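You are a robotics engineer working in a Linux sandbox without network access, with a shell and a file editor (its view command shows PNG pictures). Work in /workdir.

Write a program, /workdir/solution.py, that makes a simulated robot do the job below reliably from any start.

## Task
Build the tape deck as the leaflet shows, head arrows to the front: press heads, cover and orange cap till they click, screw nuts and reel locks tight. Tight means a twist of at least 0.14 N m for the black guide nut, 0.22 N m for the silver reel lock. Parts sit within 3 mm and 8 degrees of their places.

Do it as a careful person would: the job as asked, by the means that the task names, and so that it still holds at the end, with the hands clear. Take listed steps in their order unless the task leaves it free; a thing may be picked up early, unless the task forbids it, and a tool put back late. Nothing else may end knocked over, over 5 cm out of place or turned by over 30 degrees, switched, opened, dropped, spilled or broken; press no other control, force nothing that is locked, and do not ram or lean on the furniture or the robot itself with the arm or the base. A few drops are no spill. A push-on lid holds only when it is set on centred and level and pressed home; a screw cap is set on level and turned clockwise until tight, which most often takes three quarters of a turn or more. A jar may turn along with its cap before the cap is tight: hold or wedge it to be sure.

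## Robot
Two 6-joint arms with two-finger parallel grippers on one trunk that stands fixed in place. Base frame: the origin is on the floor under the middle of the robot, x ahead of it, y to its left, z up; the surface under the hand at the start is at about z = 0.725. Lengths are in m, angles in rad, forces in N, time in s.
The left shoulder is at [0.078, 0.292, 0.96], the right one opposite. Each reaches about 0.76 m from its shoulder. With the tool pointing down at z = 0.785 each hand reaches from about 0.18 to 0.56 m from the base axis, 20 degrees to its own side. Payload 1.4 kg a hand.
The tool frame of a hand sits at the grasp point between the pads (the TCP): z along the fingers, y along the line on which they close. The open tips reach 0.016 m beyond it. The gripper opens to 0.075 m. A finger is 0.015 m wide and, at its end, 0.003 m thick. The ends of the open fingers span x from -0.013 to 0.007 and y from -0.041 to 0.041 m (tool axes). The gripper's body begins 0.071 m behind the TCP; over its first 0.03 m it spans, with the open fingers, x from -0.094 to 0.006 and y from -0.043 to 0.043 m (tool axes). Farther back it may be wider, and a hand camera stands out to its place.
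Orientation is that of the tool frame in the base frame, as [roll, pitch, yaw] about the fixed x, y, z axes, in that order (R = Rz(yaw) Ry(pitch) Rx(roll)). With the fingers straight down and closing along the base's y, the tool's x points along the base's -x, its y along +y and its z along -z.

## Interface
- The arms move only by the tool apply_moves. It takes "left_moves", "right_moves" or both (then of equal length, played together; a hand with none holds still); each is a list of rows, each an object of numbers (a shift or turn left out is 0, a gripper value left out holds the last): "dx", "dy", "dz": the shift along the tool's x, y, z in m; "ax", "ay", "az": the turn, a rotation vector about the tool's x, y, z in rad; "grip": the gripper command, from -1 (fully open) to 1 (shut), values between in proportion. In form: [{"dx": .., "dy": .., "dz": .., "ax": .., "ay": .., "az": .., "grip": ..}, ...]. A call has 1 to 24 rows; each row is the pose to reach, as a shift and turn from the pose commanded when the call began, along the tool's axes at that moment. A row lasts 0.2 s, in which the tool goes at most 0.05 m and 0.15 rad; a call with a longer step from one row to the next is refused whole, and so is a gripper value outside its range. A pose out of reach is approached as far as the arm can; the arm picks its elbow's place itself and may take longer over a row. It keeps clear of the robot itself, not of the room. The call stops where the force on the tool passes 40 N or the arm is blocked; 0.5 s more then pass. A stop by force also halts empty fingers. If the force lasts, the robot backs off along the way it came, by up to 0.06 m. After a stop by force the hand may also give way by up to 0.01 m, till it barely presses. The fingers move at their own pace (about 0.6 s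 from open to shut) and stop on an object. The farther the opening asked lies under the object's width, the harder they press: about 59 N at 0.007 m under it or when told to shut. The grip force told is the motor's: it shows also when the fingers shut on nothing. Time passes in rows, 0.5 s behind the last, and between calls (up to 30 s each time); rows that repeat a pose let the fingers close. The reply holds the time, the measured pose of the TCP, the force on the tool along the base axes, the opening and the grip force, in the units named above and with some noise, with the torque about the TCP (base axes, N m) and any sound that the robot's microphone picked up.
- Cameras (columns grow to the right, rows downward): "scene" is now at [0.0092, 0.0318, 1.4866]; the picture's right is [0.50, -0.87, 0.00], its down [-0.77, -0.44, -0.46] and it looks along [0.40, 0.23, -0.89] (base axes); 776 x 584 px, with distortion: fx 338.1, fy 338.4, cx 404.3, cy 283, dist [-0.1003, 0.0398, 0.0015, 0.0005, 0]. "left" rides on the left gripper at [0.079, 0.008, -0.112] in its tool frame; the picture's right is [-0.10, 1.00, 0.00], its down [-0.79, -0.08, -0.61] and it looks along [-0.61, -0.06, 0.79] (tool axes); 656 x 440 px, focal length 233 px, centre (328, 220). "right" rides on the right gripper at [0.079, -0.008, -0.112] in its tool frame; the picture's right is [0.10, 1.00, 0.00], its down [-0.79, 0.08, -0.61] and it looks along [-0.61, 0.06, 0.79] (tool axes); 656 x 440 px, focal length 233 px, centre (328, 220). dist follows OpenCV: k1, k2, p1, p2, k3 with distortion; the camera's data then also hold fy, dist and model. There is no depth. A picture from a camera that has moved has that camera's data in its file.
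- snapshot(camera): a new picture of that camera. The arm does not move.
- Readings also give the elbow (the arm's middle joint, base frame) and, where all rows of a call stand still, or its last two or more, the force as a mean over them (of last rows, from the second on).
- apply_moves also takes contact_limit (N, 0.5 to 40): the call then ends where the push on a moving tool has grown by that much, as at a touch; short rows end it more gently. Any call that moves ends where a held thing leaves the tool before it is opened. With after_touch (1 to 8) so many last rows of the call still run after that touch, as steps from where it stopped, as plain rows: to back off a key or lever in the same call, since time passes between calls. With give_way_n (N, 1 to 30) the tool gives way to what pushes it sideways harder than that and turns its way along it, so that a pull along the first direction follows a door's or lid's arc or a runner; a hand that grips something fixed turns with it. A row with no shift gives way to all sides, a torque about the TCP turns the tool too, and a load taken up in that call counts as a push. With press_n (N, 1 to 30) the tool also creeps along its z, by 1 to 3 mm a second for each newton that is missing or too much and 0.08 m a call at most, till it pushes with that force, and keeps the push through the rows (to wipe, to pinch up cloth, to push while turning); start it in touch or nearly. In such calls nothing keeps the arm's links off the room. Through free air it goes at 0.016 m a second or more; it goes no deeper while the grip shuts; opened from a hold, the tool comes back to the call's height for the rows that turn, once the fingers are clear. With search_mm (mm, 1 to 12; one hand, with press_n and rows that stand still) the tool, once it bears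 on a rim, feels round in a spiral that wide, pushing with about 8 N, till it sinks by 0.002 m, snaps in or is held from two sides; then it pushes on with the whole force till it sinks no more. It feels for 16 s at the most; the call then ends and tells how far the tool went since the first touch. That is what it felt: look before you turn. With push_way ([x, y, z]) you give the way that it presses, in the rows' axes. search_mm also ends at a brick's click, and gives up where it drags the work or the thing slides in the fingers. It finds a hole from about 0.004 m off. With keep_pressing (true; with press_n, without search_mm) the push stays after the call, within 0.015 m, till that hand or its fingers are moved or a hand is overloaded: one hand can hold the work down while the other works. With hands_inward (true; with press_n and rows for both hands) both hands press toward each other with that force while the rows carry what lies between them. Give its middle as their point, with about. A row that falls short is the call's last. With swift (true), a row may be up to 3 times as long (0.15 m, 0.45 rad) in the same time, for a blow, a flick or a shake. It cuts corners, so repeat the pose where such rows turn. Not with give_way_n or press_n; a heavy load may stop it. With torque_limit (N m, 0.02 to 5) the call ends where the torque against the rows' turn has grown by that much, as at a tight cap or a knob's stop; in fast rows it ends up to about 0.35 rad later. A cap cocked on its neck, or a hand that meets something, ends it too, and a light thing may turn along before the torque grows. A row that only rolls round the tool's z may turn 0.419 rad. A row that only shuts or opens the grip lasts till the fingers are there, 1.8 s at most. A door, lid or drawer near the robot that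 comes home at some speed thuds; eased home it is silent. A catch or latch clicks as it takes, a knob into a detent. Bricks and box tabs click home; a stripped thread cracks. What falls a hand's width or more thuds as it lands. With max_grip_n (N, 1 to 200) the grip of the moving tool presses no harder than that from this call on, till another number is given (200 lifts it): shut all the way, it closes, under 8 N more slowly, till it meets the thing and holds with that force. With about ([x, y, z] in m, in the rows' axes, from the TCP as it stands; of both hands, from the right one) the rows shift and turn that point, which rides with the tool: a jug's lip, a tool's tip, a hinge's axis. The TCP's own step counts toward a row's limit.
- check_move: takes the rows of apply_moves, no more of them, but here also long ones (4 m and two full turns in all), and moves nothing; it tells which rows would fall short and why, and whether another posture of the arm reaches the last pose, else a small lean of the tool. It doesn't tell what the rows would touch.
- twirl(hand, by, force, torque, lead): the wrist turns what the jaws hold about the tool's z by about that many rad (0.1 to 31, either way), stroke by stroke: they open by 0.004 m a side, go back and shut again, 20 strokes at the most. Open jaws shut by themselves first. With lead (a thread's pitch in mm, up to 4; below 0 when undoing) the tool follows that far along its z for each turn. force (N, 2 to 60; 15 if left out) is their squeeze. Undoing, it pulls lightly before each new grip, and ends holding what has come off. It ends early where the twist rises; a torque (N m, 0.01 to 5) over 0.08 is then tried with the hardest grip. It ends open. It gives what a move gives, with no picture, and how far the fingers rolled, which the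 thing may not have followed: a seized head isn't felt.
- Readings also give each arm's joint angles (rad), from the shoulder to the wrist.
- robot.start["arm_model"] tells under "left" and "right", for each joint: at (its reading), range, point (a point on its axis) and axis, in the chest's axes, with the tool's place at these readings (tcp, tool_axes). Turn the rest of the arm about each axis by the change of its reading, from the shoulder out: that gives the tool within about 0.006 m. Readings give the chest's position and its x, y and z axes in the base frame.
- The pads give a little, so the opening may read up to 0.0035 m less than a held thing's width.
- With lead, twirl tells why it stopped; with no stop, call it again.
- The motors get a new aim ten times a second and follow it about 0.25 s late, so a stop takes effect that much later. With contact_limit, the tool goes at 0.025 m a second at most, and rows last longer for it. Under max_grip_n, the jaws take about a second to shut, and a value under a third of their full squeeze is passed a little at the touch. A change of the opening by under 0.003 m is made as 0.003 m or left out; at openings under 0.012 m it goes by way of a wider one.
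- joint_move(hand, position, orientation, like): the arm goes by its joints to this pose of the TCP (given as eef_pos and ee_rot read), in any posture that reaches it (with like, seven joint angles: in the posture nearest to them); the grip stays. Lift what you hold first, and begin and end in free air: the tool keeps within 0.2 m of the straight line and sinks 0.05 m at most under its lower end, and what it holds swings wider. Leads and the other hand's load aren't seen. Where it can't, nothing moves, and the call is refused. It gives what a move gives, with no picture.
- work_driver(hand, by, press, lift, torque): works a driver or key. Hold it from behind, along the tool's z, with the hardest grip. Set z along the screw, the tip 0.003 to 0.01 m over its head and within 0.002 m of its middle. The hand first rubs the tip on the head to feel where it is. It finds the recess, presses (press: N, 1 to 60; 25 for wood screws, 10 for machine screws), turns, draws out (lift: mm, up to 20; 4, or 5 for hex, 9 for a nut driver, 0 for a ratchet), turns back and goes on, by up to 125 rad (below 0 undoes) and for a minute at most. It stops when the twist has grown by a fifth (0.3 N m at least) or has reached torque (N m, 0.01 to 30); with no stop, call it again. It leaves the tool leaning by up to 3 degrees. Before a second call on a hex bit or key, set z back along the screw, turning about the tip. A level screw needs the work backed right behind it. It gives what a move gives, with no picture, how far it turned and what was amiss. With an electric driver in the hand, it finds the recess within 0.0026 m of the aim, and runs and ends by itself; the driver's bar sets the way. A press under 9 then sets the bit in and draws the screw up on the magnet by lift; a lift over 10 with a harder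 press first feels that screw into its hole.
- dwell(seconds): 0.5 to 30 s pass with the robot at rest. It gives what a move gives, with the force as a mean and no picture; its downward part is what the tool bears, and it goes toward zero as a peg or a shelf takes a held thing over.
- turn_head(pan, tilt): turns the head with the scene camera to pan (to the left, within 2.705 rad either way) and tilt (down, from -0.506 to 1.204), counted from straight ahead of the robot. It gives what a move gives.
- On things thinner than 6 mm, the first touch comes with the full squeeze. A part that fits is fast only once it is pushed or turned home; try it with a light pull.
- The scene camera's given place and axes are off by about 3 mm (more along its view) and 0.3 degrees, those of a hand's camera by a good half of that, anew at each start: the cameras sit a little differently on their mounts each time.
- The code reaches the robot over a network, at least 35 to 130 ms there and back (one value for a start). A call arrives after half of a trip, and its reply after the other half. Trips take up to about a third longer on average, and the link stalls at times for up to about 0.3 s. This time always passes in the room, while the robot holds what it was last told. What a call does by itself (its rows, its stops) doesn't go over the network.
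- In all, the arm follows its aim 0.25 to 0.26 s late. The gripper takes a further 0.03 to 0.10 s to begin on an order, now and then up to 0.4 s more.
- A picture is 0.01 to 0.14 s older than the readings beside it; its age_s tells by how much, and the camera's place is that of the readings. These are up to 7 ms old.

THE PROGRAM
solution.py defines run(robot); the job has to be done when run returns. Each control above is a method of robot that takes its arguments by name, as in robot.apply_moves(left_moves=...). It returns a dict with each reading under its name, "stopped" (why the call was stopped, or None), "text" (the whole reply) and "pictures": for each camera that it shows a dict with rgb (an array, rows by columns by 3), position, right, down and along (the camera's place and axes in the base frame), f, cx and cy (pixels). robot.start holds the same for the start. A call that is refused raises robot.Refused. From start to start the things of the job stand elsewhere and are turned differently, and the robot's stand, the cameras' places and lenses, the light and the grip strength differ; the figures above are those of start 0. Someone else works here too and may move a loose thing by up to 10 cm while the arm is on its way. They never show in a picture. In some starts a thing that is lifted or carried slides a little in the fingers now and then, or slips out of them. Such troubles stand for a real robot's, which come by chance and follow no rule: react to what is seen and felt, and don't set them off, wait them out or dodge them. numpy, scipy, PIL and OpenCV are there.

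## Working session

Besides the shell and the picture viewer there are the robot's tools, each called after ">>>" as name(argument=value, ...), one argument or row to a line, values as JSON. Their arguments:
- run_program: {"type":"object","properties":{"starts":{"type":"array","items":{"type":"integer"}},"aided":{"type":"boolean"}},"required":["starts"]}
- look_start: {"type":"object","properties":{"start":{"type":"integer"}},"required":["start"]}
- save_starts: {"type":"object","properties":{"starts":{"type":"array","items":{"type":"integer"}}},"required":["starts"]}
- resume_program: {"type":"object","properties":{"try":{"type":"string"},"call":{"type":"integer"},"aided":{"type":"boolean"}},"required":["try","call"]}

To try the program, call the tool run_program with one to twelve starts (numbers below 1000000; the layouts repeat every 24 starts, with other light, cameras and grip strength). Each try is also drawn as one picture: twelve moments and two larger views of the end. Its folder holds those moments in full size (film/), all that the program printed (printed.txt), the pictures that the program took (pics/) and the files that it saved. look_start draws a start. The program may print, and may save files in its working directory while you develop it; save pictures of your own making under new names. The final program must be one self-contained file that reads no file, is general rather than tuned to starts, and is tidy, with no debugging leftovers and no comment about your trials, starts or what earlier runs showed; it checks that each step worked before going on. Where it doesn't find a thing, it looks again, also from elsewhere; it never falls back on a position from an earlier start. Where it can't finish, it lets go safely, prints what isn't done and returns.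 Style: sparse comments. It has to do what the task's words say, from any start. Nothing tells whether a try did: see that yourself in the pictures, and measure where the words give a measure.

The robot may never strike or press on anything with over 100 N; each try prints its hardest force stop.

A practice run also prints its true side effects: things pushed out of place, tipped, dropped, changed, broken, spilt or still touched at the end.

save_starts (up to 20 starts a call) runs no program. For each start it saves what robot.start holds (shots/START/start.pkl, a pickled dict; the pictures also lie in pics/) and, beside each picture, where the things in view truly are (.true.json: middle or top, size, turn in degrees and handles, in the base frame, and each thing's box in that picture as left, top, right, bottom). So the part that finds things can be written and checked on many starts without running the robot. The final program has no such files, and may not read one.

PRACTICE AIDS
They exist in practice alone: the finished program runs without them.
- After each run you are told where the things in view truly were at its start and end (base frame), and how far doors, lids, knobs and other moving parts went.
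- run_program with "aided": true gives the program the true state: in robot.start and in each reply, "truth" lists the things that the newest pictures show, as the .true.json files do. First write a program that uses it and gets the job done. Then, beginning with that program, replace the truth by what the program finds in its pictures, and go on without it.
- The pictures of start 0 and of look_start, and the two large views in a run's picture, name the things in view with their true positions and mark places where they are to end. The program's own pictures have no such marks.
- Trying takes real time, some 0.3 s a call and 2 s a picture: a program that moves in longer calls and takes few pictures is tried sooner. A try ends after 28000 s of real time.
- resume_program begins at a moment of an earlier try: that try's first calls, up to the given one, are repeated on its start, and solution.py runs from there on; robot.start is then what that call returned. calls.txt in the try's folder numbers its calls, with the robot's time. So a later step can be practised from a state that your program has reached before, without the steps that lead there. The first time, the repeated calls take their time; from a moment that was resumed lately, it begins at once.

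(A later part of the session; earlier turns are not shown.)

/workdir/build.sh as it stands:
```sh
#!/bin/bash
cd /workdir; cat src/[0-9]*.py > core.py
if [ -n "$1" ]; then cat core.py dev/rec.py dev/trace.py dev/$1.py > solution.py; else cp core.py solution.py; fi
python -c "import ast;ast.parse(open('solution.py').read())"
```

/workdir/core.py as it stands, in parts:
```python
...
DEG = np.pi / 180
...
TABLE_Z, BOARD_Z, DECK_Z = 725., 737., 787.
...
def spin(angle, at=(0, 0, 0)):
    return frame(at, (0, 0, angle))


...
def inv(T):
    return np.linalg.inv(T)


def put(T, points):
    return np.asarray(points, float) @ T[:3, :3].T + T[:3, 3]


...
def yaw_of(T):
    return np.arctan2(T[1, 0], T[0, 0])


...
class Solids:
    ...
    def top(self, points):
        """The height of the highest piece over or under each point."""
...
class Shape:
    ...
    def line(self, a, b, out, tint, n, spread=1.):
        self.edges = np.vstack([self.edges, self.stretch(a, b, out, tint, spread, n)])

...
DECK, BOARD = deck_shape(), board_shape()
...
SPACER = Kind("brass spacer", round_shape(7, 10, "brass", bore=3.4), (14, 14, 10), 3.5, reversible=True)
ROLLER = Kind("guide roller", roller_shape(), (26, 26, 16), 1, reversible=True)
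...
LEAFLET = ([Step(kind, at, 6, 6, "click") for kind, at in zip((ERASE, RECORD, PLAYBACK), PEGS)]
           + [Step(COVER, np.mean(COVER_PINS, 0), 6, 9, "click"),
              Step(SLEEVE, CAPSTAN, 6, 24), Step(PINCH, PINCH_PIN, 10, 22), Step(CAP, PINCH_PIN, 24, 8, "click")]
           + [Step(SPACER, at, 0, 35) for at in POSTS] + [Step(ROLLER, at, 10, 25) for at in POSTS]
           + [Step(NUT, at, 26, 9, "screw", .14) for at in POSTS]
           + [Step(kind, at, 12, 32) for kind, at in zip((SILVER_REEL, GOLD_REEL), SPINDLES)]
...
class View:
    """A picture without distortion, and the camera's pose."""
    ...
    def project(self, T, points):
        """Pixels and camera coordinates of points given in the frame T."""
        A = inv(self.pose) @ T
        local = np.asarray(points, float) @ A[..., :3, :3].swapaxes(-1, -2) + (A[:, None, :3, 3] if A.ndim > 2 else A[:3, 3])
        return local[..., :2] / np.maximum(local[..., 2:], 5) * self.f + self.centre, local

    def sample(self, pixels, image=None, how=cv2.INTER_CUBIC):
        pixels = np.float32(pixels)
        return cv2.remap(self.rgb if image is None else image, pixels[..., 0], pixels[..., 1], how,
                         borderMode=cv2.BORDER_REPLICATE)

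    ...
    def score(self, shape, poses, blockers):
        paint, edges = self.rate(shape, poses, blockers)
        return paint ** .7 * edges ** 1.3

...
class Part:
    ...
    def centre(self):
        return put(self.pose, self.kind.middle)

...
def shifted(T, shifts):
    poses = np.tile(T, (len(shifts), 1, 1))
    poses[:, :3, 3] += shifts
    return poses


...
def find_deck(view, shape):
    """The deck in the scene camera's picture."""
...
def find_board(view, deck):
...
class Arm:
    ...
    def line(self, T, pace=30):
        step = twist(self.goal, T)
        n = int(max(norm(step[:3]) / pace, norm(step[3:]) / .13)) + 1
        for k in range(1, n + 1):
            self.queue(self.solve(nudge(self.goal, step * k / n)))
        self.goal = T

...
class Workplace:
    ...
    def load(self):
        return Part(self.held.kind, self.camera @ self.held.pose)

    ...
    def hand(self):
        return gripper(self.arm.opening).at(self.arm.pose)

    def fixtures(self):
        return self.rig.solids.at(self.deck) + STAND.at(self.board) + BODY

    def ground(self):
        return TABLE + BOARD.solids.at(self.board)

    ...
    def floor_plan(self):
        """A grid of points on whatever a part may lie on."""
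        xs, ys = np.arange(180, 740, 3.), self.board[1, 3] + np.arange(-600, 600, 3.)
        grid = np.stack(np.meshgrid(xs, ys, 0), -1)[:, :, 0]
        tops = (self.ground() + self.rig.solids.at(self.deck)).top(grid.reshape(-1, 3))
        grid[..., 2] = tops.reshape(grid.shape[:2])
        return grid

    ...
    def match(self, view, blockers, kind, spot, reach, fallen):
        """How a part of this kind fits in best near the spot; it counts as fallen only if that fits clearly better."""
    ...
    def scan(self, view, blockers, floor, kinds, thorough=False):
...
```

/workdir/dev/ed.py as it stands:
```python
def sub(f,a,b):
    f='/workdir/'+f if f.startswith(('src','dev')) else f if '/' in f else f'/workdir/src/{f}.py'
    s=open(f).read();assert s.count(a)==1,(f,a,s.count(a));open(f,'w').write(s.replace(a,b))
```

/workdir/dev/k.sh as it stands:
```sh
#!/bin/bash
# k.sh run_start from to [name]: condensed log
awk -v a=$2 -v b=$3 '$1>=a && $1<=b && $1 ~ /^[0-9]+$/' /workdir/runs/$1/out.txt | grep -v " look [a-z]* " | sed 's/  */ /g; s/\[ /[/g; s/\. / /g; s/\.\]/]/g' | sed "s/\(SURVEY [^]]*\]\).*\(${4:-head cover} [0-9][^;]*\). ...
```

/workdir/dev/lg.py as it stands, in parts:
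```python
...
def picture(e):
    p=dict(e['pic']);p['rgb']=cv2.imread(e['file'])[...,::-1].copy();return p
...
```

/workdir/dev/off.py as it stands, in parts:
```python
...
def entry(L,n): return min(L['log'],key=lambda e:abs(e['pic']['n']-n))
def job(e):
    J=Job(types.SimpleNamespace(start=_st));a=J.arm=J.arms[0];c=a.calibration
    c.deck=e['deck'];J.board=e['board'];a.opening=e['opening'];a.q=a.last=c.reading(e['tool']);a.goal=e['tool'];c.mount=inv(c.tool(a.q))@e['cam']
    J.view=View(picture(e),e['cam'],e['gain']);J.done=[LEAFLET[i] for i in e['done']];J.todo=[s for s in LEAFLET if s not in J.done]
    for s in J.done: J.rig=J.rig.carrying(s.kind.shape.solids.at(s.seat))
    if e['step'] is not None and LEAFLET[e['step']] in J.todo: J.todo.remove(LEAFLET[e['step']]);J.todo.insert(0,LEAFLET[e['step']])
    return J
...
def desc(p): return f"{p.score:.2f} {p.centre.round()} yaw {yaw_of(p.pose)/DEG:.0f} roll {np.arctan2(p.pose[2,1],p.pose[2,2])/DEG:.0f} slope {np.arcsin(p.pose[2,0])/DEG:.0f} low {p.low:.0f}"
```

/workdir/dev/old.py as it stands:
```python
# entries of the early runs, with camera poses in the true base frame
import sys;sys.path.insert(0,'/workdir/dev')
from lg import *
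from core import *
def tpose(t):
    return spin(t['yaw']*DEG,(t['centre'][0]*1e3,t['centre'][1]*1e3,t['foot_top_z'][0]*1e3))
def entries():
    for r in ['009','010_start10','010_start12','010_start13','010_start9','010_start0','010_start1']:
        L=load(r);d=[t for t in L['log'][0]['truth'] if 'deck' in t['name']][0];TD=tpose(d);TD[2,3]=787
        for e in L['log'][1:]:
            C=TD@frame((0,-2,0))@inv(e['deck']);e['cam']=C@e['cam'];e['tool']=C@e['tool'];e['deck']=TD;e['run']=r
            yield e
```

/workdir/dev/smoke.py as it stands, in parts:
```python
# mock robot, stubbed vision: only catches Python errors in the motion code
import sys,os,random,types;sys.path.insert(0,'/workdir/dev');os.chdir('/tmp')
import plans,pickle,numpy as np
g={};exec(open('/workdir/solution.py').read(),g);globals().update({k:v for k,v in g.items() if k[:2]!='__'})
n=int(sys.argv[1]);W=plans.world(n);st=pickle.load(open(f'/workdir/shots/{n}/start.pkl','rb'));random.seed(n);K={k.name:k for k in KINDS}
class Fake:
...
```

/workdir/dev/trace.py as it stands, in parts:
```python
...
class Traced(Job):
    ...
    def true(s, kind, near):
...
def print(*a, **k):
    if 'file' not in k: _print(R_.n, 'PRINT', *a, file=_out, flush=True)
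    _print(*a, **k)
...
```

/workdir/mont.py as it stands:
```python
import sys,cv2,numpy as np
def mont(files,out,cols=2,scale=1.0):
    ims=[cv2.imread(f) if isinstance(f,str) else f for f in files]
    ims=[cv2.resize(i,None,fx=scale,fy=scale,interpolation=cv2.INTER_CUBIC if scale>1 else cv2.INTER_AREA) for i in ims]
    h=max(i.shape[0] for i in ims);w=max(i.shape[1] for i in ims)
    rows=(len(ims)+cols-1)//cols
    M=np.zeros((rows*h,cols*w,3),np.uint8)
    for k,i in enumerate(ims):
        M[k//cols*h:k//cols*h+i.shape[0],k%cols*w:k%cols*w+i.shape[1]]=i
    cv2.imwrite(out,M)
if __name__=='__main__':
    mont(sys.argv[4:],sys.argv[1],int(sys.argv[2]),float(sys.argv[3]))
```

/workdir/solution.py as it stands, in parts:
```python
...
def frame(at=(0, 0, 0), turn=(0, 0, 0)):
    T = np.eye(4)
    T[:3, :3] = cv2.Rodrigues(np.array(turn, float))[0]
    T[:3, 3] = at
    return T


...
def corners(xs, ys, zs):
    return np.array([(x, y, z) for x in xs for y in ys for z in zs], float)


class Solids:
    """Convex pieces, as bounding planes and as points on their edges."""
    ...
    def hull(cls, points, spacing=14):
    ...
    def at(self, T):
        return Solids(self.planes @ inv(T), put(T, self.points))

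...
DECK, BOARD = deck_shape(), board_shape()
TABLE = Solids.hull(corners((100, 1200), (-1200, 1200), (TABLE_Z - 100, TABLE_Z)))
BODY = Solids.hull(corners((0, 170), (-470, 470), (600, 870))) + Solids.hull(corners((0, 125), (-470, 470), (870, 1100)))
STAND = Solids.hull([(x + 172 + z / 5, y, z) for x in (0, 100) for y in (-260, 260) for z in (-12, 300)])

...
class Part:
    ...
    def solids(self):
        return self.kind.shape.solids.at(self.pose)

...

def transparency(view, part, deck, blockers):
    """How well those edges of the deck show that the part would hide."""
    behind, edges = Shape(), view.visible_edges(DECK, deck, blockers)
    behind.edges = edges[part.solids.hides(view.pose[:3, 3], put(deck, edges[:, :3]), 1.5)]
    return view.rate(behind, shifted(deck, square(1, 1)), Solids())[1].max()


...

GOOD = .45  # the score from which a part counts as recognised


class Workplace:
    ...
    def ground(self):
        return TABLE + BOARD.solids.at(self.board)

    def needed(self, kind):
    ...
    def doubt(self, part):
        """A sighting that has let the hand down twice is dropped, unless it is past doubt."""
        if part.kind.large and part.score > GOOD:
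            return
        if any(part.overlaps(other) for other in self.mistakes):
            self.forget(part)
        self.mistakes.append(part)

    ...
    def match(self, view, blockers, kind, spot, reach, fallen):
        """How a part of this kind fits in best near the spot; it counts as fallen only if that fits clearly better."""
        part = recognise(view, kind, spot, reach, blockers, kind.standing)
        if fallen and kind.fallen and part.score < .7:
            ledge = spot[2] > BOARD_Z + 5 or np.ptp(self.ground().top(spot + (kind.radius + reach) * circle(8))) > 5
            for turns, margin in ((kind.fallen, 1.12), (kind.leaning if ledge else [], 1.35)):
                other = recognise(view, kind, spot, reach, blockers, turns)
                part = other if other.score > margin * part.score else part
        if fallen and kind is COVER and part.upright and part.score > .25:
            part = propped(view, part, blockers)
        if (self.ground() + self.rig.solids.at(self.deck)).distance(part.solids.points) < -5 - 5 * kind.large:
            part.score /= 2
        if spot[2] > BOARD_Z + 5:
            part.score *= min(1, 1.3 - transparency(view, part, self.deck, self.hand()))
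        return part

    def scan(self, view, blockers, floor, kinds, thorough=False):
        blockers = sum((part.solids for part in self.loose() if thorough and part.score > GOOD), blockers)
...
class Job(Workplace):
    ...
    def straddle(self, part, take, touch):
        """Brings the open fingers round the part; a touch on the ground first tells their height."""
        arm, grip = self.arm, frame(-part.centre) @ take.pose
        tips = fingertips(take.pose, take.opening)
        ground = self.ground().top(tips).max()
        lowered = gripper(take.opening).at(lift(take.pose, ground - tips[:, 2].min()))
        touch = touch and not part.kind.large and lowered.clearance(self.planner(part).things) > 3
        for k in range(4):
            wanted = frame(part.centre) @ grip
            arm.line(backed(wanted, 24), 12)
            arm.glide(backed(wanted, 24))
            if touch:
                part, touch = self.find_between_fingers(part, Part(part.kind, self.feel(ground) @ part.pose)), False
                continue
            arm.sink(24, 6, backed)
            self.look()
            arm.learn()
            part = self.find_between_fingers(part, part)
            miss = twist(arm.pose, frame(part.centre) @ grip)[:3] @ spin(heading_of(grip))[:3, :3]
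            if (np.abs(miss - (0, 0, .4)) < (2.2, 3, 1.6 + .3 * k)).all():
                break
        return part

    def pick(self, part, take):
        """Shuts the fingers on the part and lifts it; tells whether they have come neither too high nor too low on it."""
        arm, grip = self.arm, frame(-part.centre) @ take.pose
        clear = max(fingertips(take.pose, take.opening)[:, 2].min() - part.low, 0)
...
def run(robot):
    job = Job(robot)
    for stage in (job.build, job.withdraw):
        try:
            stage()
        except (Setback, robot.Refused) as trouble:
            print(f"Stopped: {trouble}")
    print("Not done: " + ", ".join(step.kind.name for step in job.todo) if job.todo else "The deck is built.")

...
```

View /workdir/v/b.png

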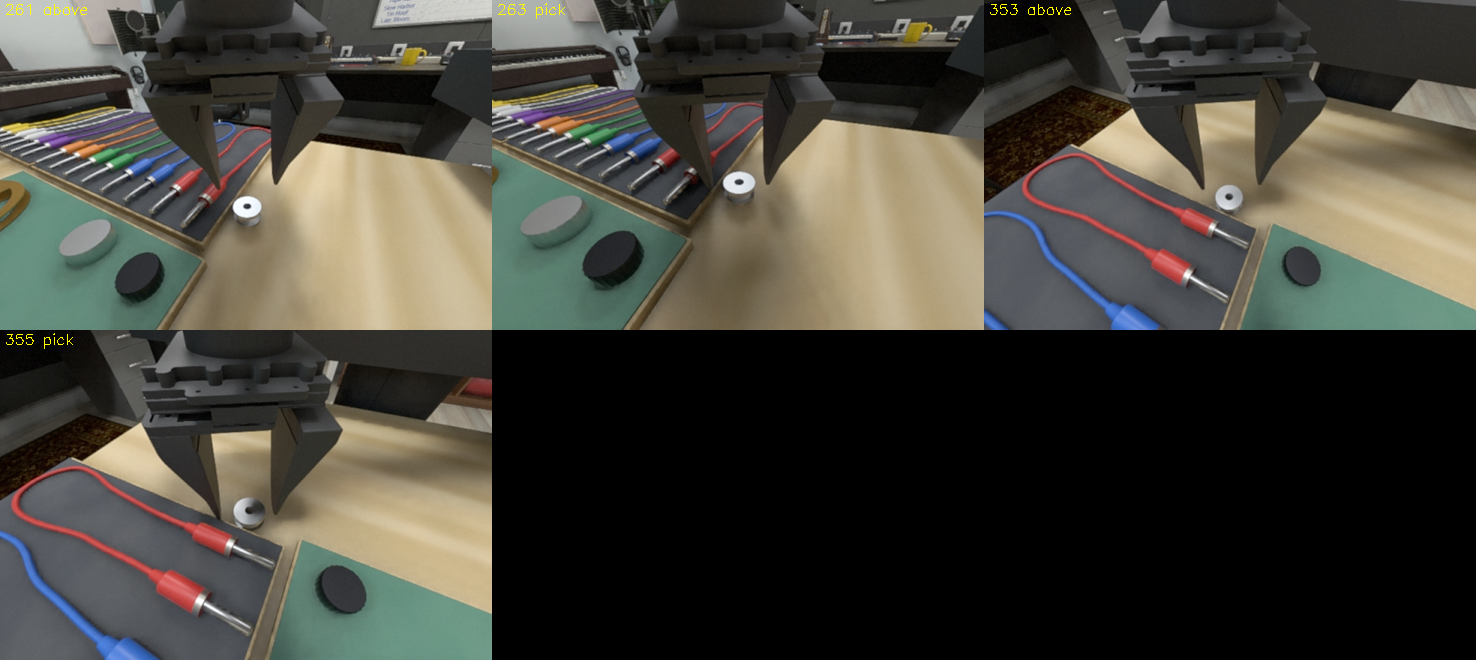

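View /workdir/v/a.png

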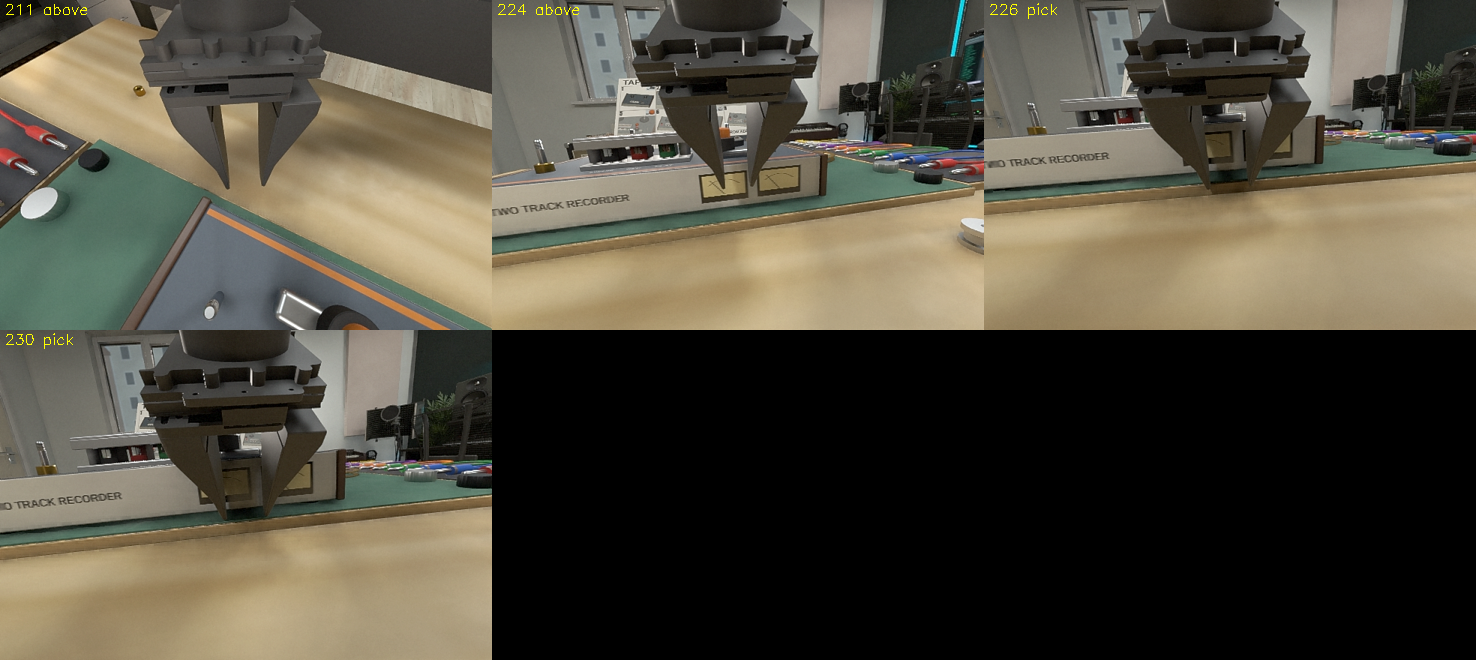

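```bash
cd /workdir; dev/k.sh 025_start119 408 500 "guide nut" 150 | grep -v "load\|between"; echo; grep "==" runs/025_start122/out.txt | cut -c1-60 | tr '\n' ';'; echo; dev/k.sh 025_start116 193 204 "brass spacer" 140
```

```text
409 PECK 3 [0 0] depth 3.28 off [0.3 -2.4] F [0.8 1.1 0.2] tilt 0
410 THREAD True turned 92 [4.2 0.6 8 ] [(0.8471, -6.4)]
412 stroke M 0.06 F [-14 -4.4 -6.4] from -51 to 49 pads [3.4 0.3 13.7] 24.9
415 stroke M 0.08 F [1.4 -2 0.1] from -50 to 49 pads [2.8 -0.3 12.3] 25.1
418 stroke M 0.09 F [-0.6 -0.8 0.2] from -50 to 49 pads [1.5 -0.5 10.6] 25.1
420 !! apply {'left hand out of reach, approached as far as the arm can': "row 1 (row 1: the arm can't take that pose from this posture; short by 0.0 
420 PRINT black guide nut: left hand out of reach, approached as far as the arm can
420 RESUME
427 SITS 0.9 [0 -0.1 5.6] 0 truth None
429 stroke M 0.06 F [13.1 0 -0.4] from 0 to 49 pads [0 -3 12.7] 24.6
432 stroke M 0.1 F [2.7 0.5 -0.8] from -50 to 49 pads [0.7 -2.5 11.6] 25.3
435 stroke M 0.14 F [-16.1 -5.2 0 ] from -50 to 49 pads [1.1 -1.8 13.1] 25.1
438 stroke M 0.12 F [-11.3 -2.4 1.4] from -50 to 49 pads [1.4 -1.2 12.9] 24.6
441 stroke M 0.18 F [-13.5 -2.6 0.7] from -50 to 49 pads [1.7 -0.4 13.3] 24.9
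444 stroke M 0.08 F [-15 -3.1 0.3] from -50 to 49 pads [1.5 -1.1 13.8] 25.1
447 stroke M 0.13 F [-12.9 -3 0.4] from -50 to 49 pads [1.6 -0.6 12.9] 24.6
450 stroke M 0.13 F [-12.3 -3.8 -0.9] from -50 to 49 pads [1.3 -1.6 13.5] 24.6
453 stroke M 0.15 F [-12.4 -4.1 -0.2] from -50 to 49 pads [0.9 -1.2 13.4] 25.1
456 stroke M 0.14 F [-11.8 -3.2 -0.4] from -50 to 49 pads [1.2 -1.1 12.3] 25.1
459 stroke M 0.16 F [-15.5 -3.7 1.7] from -50 to 49 pads [2.6 -0.1 13.7] 24.4
462 stroke M 0.14 F [-12.6 -3.3 0.3] from -50 to 49 pads [0.6 -0.8 11.2] 25.1
465 stroke M 0.04 F [-0.2 -0.5 -0.4] from -50 to 49 pads [-0.2 -1 9.3] 25.3
467 !! apply {'left hand out of reach, approached as far as the arm can': "row 1 (row 1: the arm can't take that pose from this posture; short by 0.0 
467 PRINT black guide nut: left hand out of reach, approached as far as the arm can
467 RESUME
473 SITS 0.91 [-0 -0.1 1.9] 0 truth None
475 stroke M -0.06 F [3.7 -0.2 -0.6] from 0 to 49 pads [0.8 -1.7 12.8] 24.4
478 stroke M 0.13 F [-12.7 -3.7 -0.3] from -50 to 49 pads [0.9 -1.8 13.9] 24.9
481 stroke M 0.13 F [-10.3 -2 -0.8] from -50 to 49 pads [1.7 -1.3 13.1] 25.1
484 stroke M 0.1 F [-14.8 -4.4 0.4] from -50 to 49 pads [2.4 -0.9 12.4] 25.1
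487 stroke M 0.15 F [-13.6 -2.8 0.2] from -50 to 49 pads [1.5 -0.9 10.6] 24.4
488 !! apply the torque grew by the a
492 stroke M -0.19 F [5.5 1 0.6] from -34 to 49 pads [1.9 -0.4 14.1] 24.9
498 TIGHTEN True 15.85 [0.18, 0.19, 0.25, 0.32, 0.3, 0.42] 57.0
500 == 12 black guide nut clock 968.6 cpu 70

44 == 0 black erase head clock 219.7 cpu 283;70 == 1 red record head clock 268.2 cpu 285;91 == 2 green playback head clock 307.1 cpu 287;117 == 3 head cover clock 353.3 cpu 289;161 == 4 capstan sleeve clock 422.0 cpu 292;184 == 5 rubber pinch roller clock 459.4 cpu 294;206 == 6 orange roller cap clock 497.4 cpu 295;237 == 7 brass spacer clock 547.0 cpu 297;262 == 8 brass spacer clock 591.9 cpu 299;289 == 9 guide roller clock 634.7 cpu 301;320 == 10 guide roller clock 686.1 cpu 303;358 == 11 black guide nut clock 765.0 cpu 310;441 == 12 black guide nut clock 977.1 cpu 313;527 == 13 full silver reel clock 1192.3 cpu 316;556 == 14 empty gold reel clock 1236.8 cpu 318;593 == 15 silver reel lock clock 1290.8 cpu 320;684 == 16 silver reel lock clock 1519.8 cpu 325;
193 SITS 0.58 [-0.4 0 -0.9] 0 truth None
193 == 8 brass spacer clock 345.3 cpu 33
196 inspect 0.64 moved [1.2 1.3 -0.1] tilt 0 
196 plan True [235 22 730] pitch 0 take 19 32 [-60 40 18 -57 -0 -16] place 47 32 [-24 49 -16 -33 0 -7]
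198 feel 725.0 corr [-0 0 -0.1] tips 0.02 Fz 5.7 
198 between 0.34 tilt 0 miss [2.5 -1.3 3.4]
200 PRINT brass spacer: it is not between the fingers
200 RESUME
```

```bash
cd /workdir; cat dev/lg.py | head -40; ls shots | tr '\n' ' '; cat > /tmp/tray.py <<'E'
import sys;sys.path.insert(0,'/workdir/dev');sys.path.insert(0,'/workdir')
from core import *
import pickle
from lg import mont
ims=[]
for n in range(24):
    st=pickle.load(open(f'/workdir/shots/{n}/start.pkl','rb'))
    v=View(st['pictures']['scene'])
    tr=[t for t in __import__('json').load(open(f'/workdir/shots/{n}/pics/000_scene.true.json'))] if 0 else None
    d=find_deck(v,DECK); b=None if d is None else find_board(v,d)
    if b is None: continue
    b=spin(yaw_of(b),(*b[:2,3],BOARD_Z))
    g=np.stack(np.meshgrid(np.arange(-300,-720,-3.),np.arange(260,-220,-3.)),-1)[...,::-1]
    P=put(b,np.dstack([g,np.zeros(g.shape[:2])]).reshape(-1,3)).reshape(*g.shape[:2],3)
    im=np.uint8(v.sample(v.project(np.eye(4),P.reshape(-1,3))[0].reshape(*g.shape[:2],2)).clip(0,255))[...,::-1].copy()
    cv2.line(im,(0,137),(140,137),(255,0,255),1);cv2.putText(im,str(n),(2,12),0,.4,(0,255,255));ims.append(im)
mont(ims,'/workdir/v/a.png',8)
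E
python /tmp/tray.py
```

```text
import pickle,cv2,numpy as np,sys,glob,os
sys.path.insert(0,'/workdir')
from mont import mont
np.set_printoptions(suppress=True,precision=2,linewidth=200)
def rundir(r): return sorted(glob.glob(f'/workdir/runs/{r}*'),key=len)[0]
def load(r):
    d=rundir(r);L=pickle.load(open(d+'/log.pkl','rb'))
    F=sorted((f for f in os.listdir(d+'/pics') if f.endswith('png') and not f.startswith('000')),key=lambda f:int(f.split('_')[0]))
    sn=[c[0] for c in L['calls'] if c[1]=='snapshot']
    if len(F)!=len(sn): print('pics',len(F),len(sn))
    M=dict(zip(sn,F))
    for e in L['log']: e['file']=d+'/pics/'+M.get(e['pic']['n'],'')
    return L
def picture(e):
    p=dict(e['pic']);p['rgb']=cv2.imread(e['file'])[...,::-1].copy();return p
def crop(e,box=(248,190,408,310),z=3,txt=True):
    im=picture(e)['rgb'][::-1,::-1,::-1][box[1]:box[3],box[0]:box[2]];im=cv2.resize(im,None,fx=z,fy=z,interpolation=cv2.INTER_CUBIC)
    if txt: cv2.putText(im,f"{e['pic']['n']} {e['tag']}",(4,14),0,.5,(0,255,255),1)
    return im
0 1 10 11 12 13 14 15 16 17 18 19 2 20 21 22 23 3 4 5 6 7 8 9 
```

View /workdir/v/a.png

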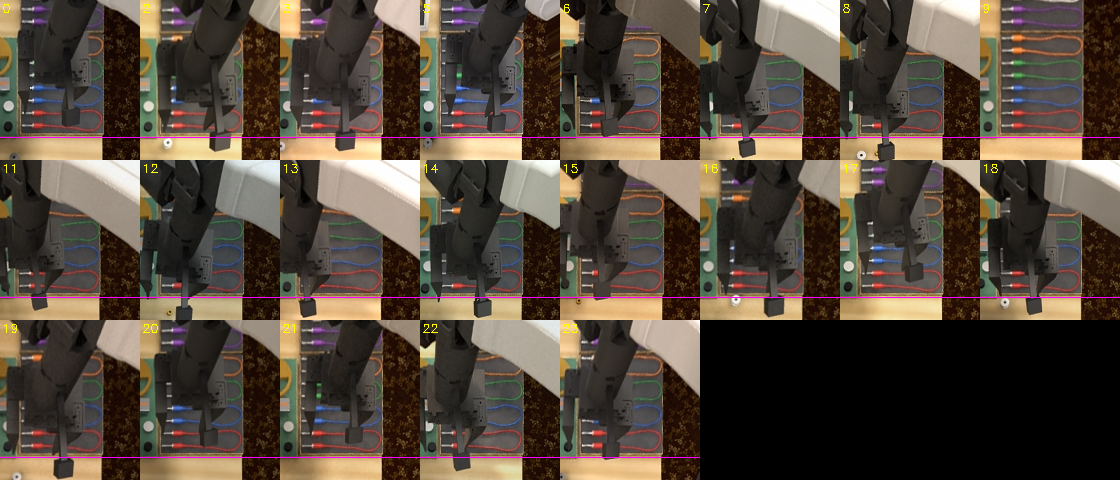

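```bash
cd /workdir; cat > /tmp/tray.py <<'E'
import sys;sys.path.insert(0,'/workdir/dev');sys.path.insert(0,'/workdir')
from core import *
from lg import *
ims=[]
L=load('025_start112')
for n in (261,353,412):
    e=min(L['log'],key=lambda e:abs(e['pic']['n']-n));v=View(picture(e),e['cam']);b=e['board'];print(b[:3,3],yaw_of(b)/DEG,e['deck'][:3,3])
    g=np.stack(np.meshgrid(np.arange(-320,-480,-.5),np.arange(-60,-200,-.5)),-1)[...,::-1]
    P=put(b,np.dstack([g,np.zeros(g.shape[:2])]).reshape(-1,3))
    im=np.uint8(v.sample(v.project(np.eye(4),P)[0].reshape(*g.shape[:2],2)).clip(0,255))[...,::-1].copy()
    cv2.line(im,(0,180),(320,180),(255,0,255),1);cv2.line(im,(60,0),(60,280),(255,0,255),1);ims.append(im)
mont(ims,'/workdir/v/a.png',3)
E
python /tmp/tray.py; cat dev/reg.py dev/cmp.py | head -70
```

```text
[520.47 275.93 737.  ] 0.08619531766385727 [509.59 274.59 787.  ]
[520.47 275.93 737.  ] 0.08619531766385727 [509.59 274.59 787.  ]
[520.47 275.93 737.  ] 0.08619531766385727 [509.59 274.59 787.  ]
# reg.py out.pkl [kind-substring...]: close looks of run 019 against the truth
import sys;sys.path.insert(0,'/workdir/dev')
from off import *
def truth(e,kind):
    d=[t for t in e['truth'] or [] if 'deck' in t['name']]
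    return d,[t for t in e['truth'] or [] if t['name']==kind.name]
def cases(runs,tags=('above',),per=2):
    for r in runs:
        L=load(r);cnt={};TD=None
        for e in L['log']:
            for t in e['truth'] or []:
                if 'deck' in t['name']: TD=spin(t['yaw']*DEG,(t['centre'][0]*1e3,t['centre'][1]*1e3,t['centre'][2]*1e3+3))
            if e['tag'] not in tags or e['step'] is None or TD is None or e['held']: continue
            kind=LEAFLET[e['step']].kind;C=e['deck']@inv(TD)
            c=[(put(C,np.array(t['centre'])*1e3),t) for t in e['truth'] or [] if t['name']==kind.name]
            if not c: continue
            p,t=min(c,key=lambda x:norm(x[0]-e['tool'][:3,3]))
            if norm(p-e['tool'][:3,3])>75: continue
            key=(e['step'],t['tilt']>20);cnt[key]=cnt.get(key,0)+1
            if cnt[key]<=per: yield r,e,kind,p,t
RUNS=[f'019_start{n}' for n in (0,2,3,5,6,7,11,22,23)]
if __name__=='__main__':
    R={};want=sys.argv[2:]
    for r,e,kind,p,t in cases(RUNS):
        if want and not any(w in kind.name for w in want): continue
        J=job(e);spot=np.r_[p[:2]+(3,-2),J.ground().top(p[None])[0]]
        f=J.match(J.view,J.hand()+J.fixtures(),kind,spot,12,True)
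        R[r[4:],e['pic']['n'],kind.name]=(f.score,f.centre-p,tilt_of(f.pose)/DEG,t['tilt'])
    pickle.dump(R,open(sys.argv[1],'wb'))
import sys,pickle,numpy as np
np.set_printoptions(suppress=True,precision=1)
A,B=(pickle.load(open(f,'rb')) for f in sys.argv[1:3]);K={}
def bad(v,name):
    d=abs(v[2]-v[3]);d=min(d,abs(180-v[2]-v[3])) if any(w in name for w in('roller','spacer','sleeve')) and 'cap' not in name.split() else d
    return d>12 or v[0]<.4 or np.linalg.norm(v[1][:2])>6
for k in B:
    if k not in A: continue
    a,b=A[k],B[k];K.setdefault(k[2],[]).append((a[0],b[0],np.linalg.norm(a[1][:2]),np.linalg.norm(b[1][:2])))
    if bad(a,k[2]) or bad(b,k[2]) or np.linalg.norm(a[1]-b[1])>1.5: print(*k,f"true {a[3]} | {a[0]:.2f} {a[1]} t{a[2]:.0f} | {b[0]:.2f} {b[1]} t{b[2]:.0f}")
for k,v in K.items(): v=np.array(v);print(k,len(v),'mean',v.mean(0).round(2).tolist(),'min',v[:,:2].min(0).round(2).tolist())
```

View /workdir/v/a.png

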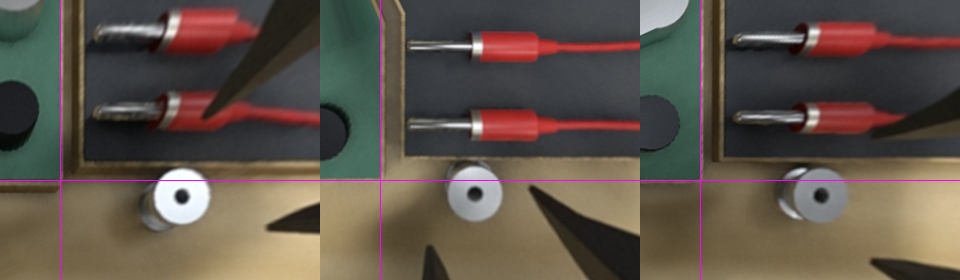

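```bash
cd /workdir; cat dev/off.py; cat > /tmp/m.py <<'E'
import glob,re,numpy as np
allz=[]
for f in sorted(glob.glob('/workdir/runs/02[135]_start*/out.txt')):
    seq=[];prev='';name=''
    def flush():
        global seq
        if any(z<-4.5 for z in seq): print(f[14:26],name,seq[:14])
        seq=[]
    for l in open(f):
        if ' == ' in l: flush();name=' '.join(l.split()[2:5])
        if ' plan ' in l: flush()
        m=re.search(r'between.*miss \[(.*)\]',l)
        if m and ' feel ' not in prev: z=float(m[1].split()[2]);seq.append(z);allz.append(z)
        prev=l
    flush()
print(len(allz),np.percentile(allz,[1,5,25,50,75,95,99]))
E
python /tmp/m.py
```

```text
# offline Job from a log entry
import sys;sys.path.insert(0,'/workdir/dev')
from show import *
import types,time
_st=pickle.load(open('/workdir/shots/0/start.pkl','rb'))
def entry(L,n): return min(L['log'],key=lambda e:abs(e['pic']['n']-n))
def job(e):
    J=Job(types.SimpleNamespace(start=_st));a=J.arm=J.arms[0];c=a.calibration
    c.deck=e['deck'];J.board=e['board'];a.opening=e['opening'];a.q=a.last=c.reading(e['tool']);a.goal=e['tool'];c.mount=inv(c.tool(a.q))@e['cam']
    J.view=View(picture(e),e['cam'],e['gain']);J.done=[LEAFLET[i] for i in e['done']];J.todo=[s for s in LEAFLET if s not in J.done]
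    for s in J.done: J.rig=J.rig.carrying(s.kind.shape.solids.at(s.seat))
    if e['step'] is not None and LEAFLET[e['step']] in J.todo: J.todo.remove(LEAFLET[e['step']]);J.todo.insert(0,LEAFLET[e['step']])
    return J
def at(e,point,parts,size=75,px=360):
    J=job(e);v=J.view;u,loc=v.project(np.eye(4),np.array([point],float));u=u[0];h=size*v.f/loc[0,2];s=px/2/h
    M=np.float32([[-s,0,px/2+u[0]*s],[0,-s,px*.4+u[1]*s]]);im=cv2.warpAffine(np.uint8(v.rgb[...,::-1]),M,(px,int(px*.8)),flags=cv2.INTER_CUBIC)
    for p in parts:
        ed=v.visible_edges(p.kind.shape,p.pose,J.hand())
        for w in v.project(p.pose,ed[:,:3])[0]: cv2.circle(im,tuple(np.int32((M@[*w,1]).round())),1,(255,0,255),-1)
    cv2.putText(im,f"{e['pic']['n']} "+' '.join(f'{p.score:.2f}' for p in parts),(4,14),0,.5,(0,255,255),1);return im
def desc(p): return f"{p.score:.2f} {p.centre.round()} yaw {yaw_of(p.pose)/DEG:.0f} roll {np.arctan2(p.pose[2,1],p.pose[2,2])/DEG:.0f} slope {np.arcsin(p.pose[2,0])/DEG:.0f} low {p.low:.0f}"
021_start12/ 3 head cover [-5.3, -1.7, 1.4]
021_start22/ 0 black erase [-4.6, -2.3, -1.4]
021_start23/ 2 green playback [-5.7, -3.2, -0.2]
021_start23/ 3 head cover [-6.4, -3.1, -0.9]
021_start7/o 9 guide roller [-7.2, -7.6, -7.2, -7.6, -11.8, -7.1, -15.9, -12.4, -11.5, -11.9, -12.0]
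021_start8/o 4 capstan sleeve [-7.9, -8.1, -8.1, -7.8, -7.6, -8.0, -7.6, -7.5, -8.5, -7.0, -7.3, -7.3, -7.3, -7.2]
021_start8/o 4 capstan sleeve [-7.4, -8.9, -6.9, -7.8, -7.9, -7.3, -6.7, -7.2, -7.5, -7.4, -7.2, -7.3, -7.4, -6.6]
023_start34/ 3 head cover [-2.0, -3.3, -4.3, -5.5, -2.8, -2.3, -2.5]
025_start112 10 guide roller [-9.9, -10.3, -11.0, -10.9, -11.8, -11.7, -12.1]
025_start112 10 guide roller [-9.4, -9.3, -9.5, -9.5, -9.8, -10.8, -11.2]
025_start112 10 guide roller [-11.3, -11.8, -11.9, -13.6, -13.1, -13.5, -13.9]
025_start112 10 guide roller [-10.8, -11.6, -11.7, -12.6, -11.8, -12.3, -13.1, -12.9, -13.7, -14.2, -14.0]
025_start113 0 black erase [-5.1, -1.6]
025_start113 8 brass spacer [-10.2, -11.9]
025_start118 3 head cover [-6.1, -4.3, -2.9, -2.2]
025_start119 0 black erase [-4.8, -3.1, -1.8]
025_start119 1 red record [-9.0, -3.9, 1.0]
025_start119 2 green playback [-4.8, -1.6]
025_start120 5 rubber pinch [-4.6, -1.2]
025_start122 3 head cover [-5.3, -4.6, -1.5]
757 [-13.1   -9.42  -2.3   -1.     0.     1.42   2.6 ]
```

```bash
cd /workdir; rm -rf /tmp/src_025; cp -r src /tmp/src_025; cat > /tmp/s.py <<'E'
import sys;sys.path.insert(0,'/workdir/dev')
from off import *
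def sameness(view, part, board, blockers):
    shifts = 2.5 * part.kind.radius * np.array([(-1, 0, 0), (0, -1, 0), (0, 0, 0), (0, 1, 0), (1, 0, 0)]) @ board[:3, :3].T
    scores = view.score(part.kind.shape, shifted(part.pose, shifts), blockers)
    return np.minimum(scores, scores[::-1])[:2].max() / max(scores[2], .01)
if __name__=='__main__':
  L=load('025_start113')
  for e in L['log']:
    if e['tag']=='survey' or e['pic']['n'] in (211,214,216,224,240,243,245):
        J=job(e);b=J.hand()+J.fixtures();J.scan(J.view,b,J.floor_plan(),[SPACER],e['tag']!='survey')
        print(e['pic']['n'],e['tag'],'; '.join(f"{p.centre[:2].round()} {p.score:.2f} s{sameness(J.view,p,J.board,b):.2f}" for p in J.sightings if p.score>.3))
  e=entry(L,224);J=job(e);b=J.hand()+J.fixtures();p=J.match(J.view,b,SPACER,np.array([362,200,725.]),12,True);print(desc(p),sameness(J.view,p,J.board,b))
E
./build.sh full; time python /tmp/s.py
```

```text
14 survey [298. 452.] 0.75 s0.00
16 survey [450.   6.] 0.32 s0.01
18 survey [297. 452.] 0.85 s0.00
20 survey [450.   7.] 0.35 s0.00
23 survey 
25 survey 
211 above 
214 above [366. 102.] 0.69 s0.68; [363. 200.] 0.59 s0.88; [365.  69.] 0.69 s0.65; [363. 101.] 0.64 s0.68; [366. 143.] 0.53 s0.56; [364.  68.] 0.58 s0.72; [366.  97.] 0.67 s0.44; [366.  65.] 0.34 s0.66
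216 above [367.  94.] 0.73 s0.46; [540.  26.] 0.35 s0.00; [531.  26.] 0.38 s0.03; [369.  51.] 0.32 s0.93; [364.  59.] 0.71 s0.78; [365.  54.] 0.59 s0.99; [362.  18.] 0.44 s1.21; [369.  51.] 0.32 s0.93; [364.  95.] 0.74 s0.40
224 above [366. 132.] 0.53 s0.95; [363.  69.] 0.59 s0.58; [365. 190.] 0.45 s0.97; [363.  96.] 0.61 s0.69; [365. 159.] 0.46 s1.08; [364.  68.] 0.67 s0.68; [364.  38.] 0.45 s0.82
240 above [369. 179.] 0.61 s0.73; [366.  84.] 0.65 s0.86; [366.  64.] 0.63 s0.87; [366. 130.] 0.54 s0.64; [366. 155.] 0.51 s0.85; [364.  79.] 0.66 s0.99
243 above [272. -99.] 0.74 s0.00; [272. -99.] 0.74 s0.00
245 above [ 271. -100.] 0.61 s0.00; [363. -54.] 0.39 s0.14; [ 271. -100.] 0.61 s0.00
0.25 [368. 197. 731.] yaw 41 roll 19 slope -25 low 723 0.26323419677843146
real	0m19.066s
user	0m22.520s
sys	0m0.292s
```

```bash
cd /workdir; cat > /tmp/s2.py <<'E'
import sys;sys.path.insert(0,'/workdir/dev');sys.path.insert(0,'/tmp')
from off import *
from s import sameness
import re
R=[]
for d in sorted(glob.glob('/workdir/runs/02[15]_start*')):
    r=os.path.basename(d);L=load(r)
    for l in open(d+'/out.txt'):
        m=re.match(r'(\d+)\s+plan \w+ \[(.*?)\]',l)
        if not m: continue
        e=entry(L,int(m[1]));c=np.array(m[2].split(),float);kind=LEAFLET[e['step']].kind
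        if kind.large: continue
        J=job(e);loc=put(inv(J.board),c)
        if abs(abs(loc[0])-150)>22 and abs(abs(loc[1])-350)>22: continue
        b=J.hand()+J.fixtures();p=J.match(J.view,b,kind,np.r_[c[:2],J.ground().top(c[None])[0]],8,c[2]>735 and kind is ROLLER)
        R.append((sameness(J.view,p,J.board,b),r,m[1],kind.name,p.score,loc.round()))
R.sort(key=lambda r:-r[0]);print(len(R))
for r in R[:8]: print(f'{r[0]:.2f}',*r[1:4],f'{r[4]:.2f}',r[5])
print([ (f'{r[0]:.2f}',r[5][0]) for r in R if 'spacer' in r[3]])
E
time python /tmp/s2.py
```

```text
48
0.73 025_start113 224 brass spacer 0.13 [-155.  -77.   -5.]
0.04 021_start8 245 capstan sleeve 0.34 [ 132. -172.   10.]
0.03 025_start112 217 guide roller 0.48 [-169.  130.   -4.]
0.03 021_start8 116 capstan sleeve 0.47 [ 134. -172.   10.]
0.02 025_start120 279 black guide nut 0.95 [-134.  313.    6.]
0.02 021_start5 283 black guide nut 0.96 [-137.  336.    6.]
0.02 025_start118 422 black guide nut 0.86 [-146.  313.    6.]
0.02 025_start118 338 black guide nut 0.83 [-124. -336.    6.]
[('0.73', np.float64(-155.0)), ('0.01', np.float64(-164.0)), ('0.01', np.float64(-163.0)), ('0.01', np.float64(-148.0)), ('0.01', np.float64(-162.0)), ('0.01', np.float64(-144.0)), ('0.01', np.float64(-147.0)), ('0.01', np.float64(-162.0)), ('0.00', np.float64(-147.0)), ('0.00', np.float64(-161.0)), ('0.00', np.float64(-143.0))]
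real	0m9.121s
user	0m8.709s
sys	0m0.555s
```

```bash
cd /workdir; python - <<'E'
import sys;sys.path.insert(0,'/workdir/dev')
from ed import sub
sub('20_models','''STAND = Solids.hull(''','''TRAY = Solids.hull(corners((-141, 250), (-610, -358), (-40, 0)))  # like the leaflet's stand, in the board's frame
STAND = Solids.hull(''')
sub('50_look','''        return TABLE + BOARD.solids.at(self.board)
''','''        return TABLE + (BOARD.solids + TRAY).at(self.board)
''')
sub('35_search','''def transparency(view''','''def sameness(view, part, board, blockers):
    """How much of its score a match keeps when moved along the board's edge, which may pass for a small part."""
    shifts = 2.5 * part.kind.radius * np.array([(-1, 0, 0), (0, -1, 0), (0, 0, 0), (0, 1, 0), (1, 0, 0)])
    scores = view.score(part.kind.shape, shifted(part.pose, shifts @ board[:3, :3].T), blockers)
    return np.minimum(scores, scores[::-1])[:2].max() / max(scores[2], .01)


def transparency(view''')
sub('50_look','''            part.score *= min(1, 1.3 - transparency(view, part, self.deck, self.hand()))
''','''            part.score *= min(1, 1.3 - transparency(view, part, self.deck, self.hand()))
        elif part.score > .25 and not kind.large:
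            part.score *= np.clip(1.25 - 2 * sameness(view, part, self.board, blockers), .25, 1)
''')
sub('50_look','''        if part.kind.large and part.score > GOOD:
            return
''','''        if part.score > (GOOD if part.kind.large else SURE):
            return
''')
sub('50_look','''GOOD = .45  # the score from which a part counts as recognised
''','''GOOD, SURE = .45, .7  # the scores from which a part counts as recognised, and as past doubt
''')
sub('50_look','''kind.fallen and part.score < .7:''','''kind.fallen and part.score < SURE:''')
sub('60_job','''        for k in range(4):
            wanted = frame(part.centre) @ grip
''','''        lead, short = arm.lead, np.inf
        for k in range(4):
            wanted = frame(part.centre) @ grip
''')
sub('60_job','''(2.2, 3, 1.6 + .3 * k)).all():
                break
''','''(2.2, 3, 1.6 + .3 * k)).all():
                break
            if -miss[2] > max(6, short - 1.5):  # something holds the hand up, which is not to be leant on
                arm.lead = lead
                break
            short = -miss[2]
''')
sub('60_job','''        except (Setback, robot.Refused) as trouble:
            print(f"Stopped: {trouble}")''','''        except Exception as trouble:  # whatever has gone wrong, the hand is still to let go and get clear
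            print(f"Stopped: {trouble}")''')
E
./build.sh; awk 'length>120{print FILENAME": "FNR": "length}' src/*.py | wc -l;  awk 'length>120{print FILENAME": "FNR": "length}' src/*.py | tr '\n' ' '; python -m pyflakes solution.py; python -m pycodestyle --version; head -20 runs/025_start112/calls.txt | cut -c1-200; cat dev/plans.py | head -50
```

```text
23
src/20_models.py: 153: 121 src/20_models.py: 310: 122 src/30_vision.py: 59: 125 src/30_vision.py: 153: 123 src/35_search.py: 135: 121 src/35_search.py: 141: 121 src/35_search.py: 159: 122 src/35_search.py: 189: 122 src/40_arm.py: 264: 121 src/45_plan.py: 72: 121 src/45_plan.py: 90: 124 src/45_plan.py: 91: 125 src/45_plan.py: 114: 132 src/45_plan.py: 156: 123 src/45_plan.py: 219: 122 src/45_plan.py: 221: 123 src/50_look.py: 163: 121 src/50_look.py: 225: 123 src/50_look.py: 266: 122 src/50_look.py: 268: 125 src/60_job.py: 96: 122 src/60_job.py: 183: 121 src/60_job.py: 312: 121 1 3.8 s apply_moves
2 7.6 s apply_moves
3 7.7 s snapshot
4 18.7 s apply_moves
5 18.8 s snapshot
6 23.0 s apply_moves
7 23.1 s snapshot
8 27.5 s apply_moves
9 27.6 s snapshot
10 33.0 s apply_moves
11 34.2 s apply_moves
12 34.3 s snapshot
13 39.5 s apply_moves
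14 39.5 s snapshot
15 45.5 s apply_moves
16 45.6 s snapshot
17 53.0 s apply_moves
18 53.1 s snapshot
19 57.9 s apply_moves
20 58.0 s snapshot
# plans for every step of a layout, from the truth
import sys;sys.path.insert(0,'/workdir/dev')
from old import *
import json,time,types
def world(n):
    st=pickle.load(open(f'/workdir/shots/{n}/start.pkl','rb'));T=[]
    for c in('scene','left','right'):
        for t in json.load(open(f'/workdir/shots/{n}/pics/000_{c}.true.json'))['things']:
            if not any(t['centre']==u['centre'] for u in T): T.append(t)
    J=Job(types.SimpleNamespace(start=st));J.arm=J.arms[0];D=tpose([t for t in T if 'deck' in t['name']][0]);D[2,3]=787;J.arm.calibration.deck=D
    y=320 if D[1,3]>300 else 270;x=570 if n==23 else 520;J.board=frame((x,y,737));J.view=View(st['pictures']['left']);K={k.name:k for k in KINDS}
    for t in T:
        if t['name'] in K:
            k=K[t['name']];R=spin(t['yaw']*DEG)@frame(turn=(TIP[0]*t['tilt']*DEG,TIP[1]*t['tilt']*DEG,0));J.sightings.append(Part(k,frame(np.array(t['centre'])*1e3)@R@frame(-k.middle)))
    for k,p in((COVER,(x-9,y-268,737)),(CAP,(x-68,y+240,737))):
        if not any(s.kind is k for s in J.sightings): J.sightings.append(Part(k,spin(-np.pi/2,p)))
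    J.arm.q=J.arm.linkage.angles(frame((440,300,880))@tool_turn(0,0))
    return J
TIP=(1,0)
if __name__=='__main__':
  for n in map(int,sys.argv[1:]):
    J=world(n);t0=time.time();print('layout',n,len(list(J.planner().lookouts(J.board[:3,3]))),round(time.time()-t0,1))
    for step in LEAFLET:
        parts=[p for p in J.loose() if p.kind is step.kind];t0=time.time()
        if parts:
            part=min(parts,key=lambda p:norm(p.centre-J.seat(step)[:3,3]));pl=J.planner(part);take,place=pl.direct(step) if part.upright else (None,None);d=take is not None
            if not d: take,place=pl.by_table()
            c=J.arm.calibration;pit=lambda T:round(np.arcsin(T[:3,2]@spin(heading_of(T))[:3,0])/DEG)
            s=f"{d} p{pit(take.pose)}/{pit(place.pose)} {take.cost:.0f} {take.opening:.0f} {(c.reading(take.pose)/DEG).round()} | {place.cost:.0f} {place.opening:.0f} {(c.reading(place.pose)/DEG).round()}" if take else 'NONE'
            if take and pl.part_unseen(take.pose)>15: V=pl.vantage(take.pose);s+=f' VANT h{heading_of(V)/DEG:.0f} p{pit(V)} {pl.part_unseen(lift(V,-ABOVE))} risk {pl.risk(take.pose,take.opening):.0f}'
            J.sightings.remove(part)
        else: s='-'
        if step.fixing=='screw':
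            pl=J.planner();s+=' runs '+str([len(pl.free_headings(J.seat(step)[:3,3],4,p,step.kind.size[0]+22)) for p in PITCHES[PITCHES>=0]])
        print('  ',step.kind.name[-12:],s,round(time.time()-t0,1));J.tick_off()
python3.13: No module named pyflakes
python3.13: No module named pycodestyle
```

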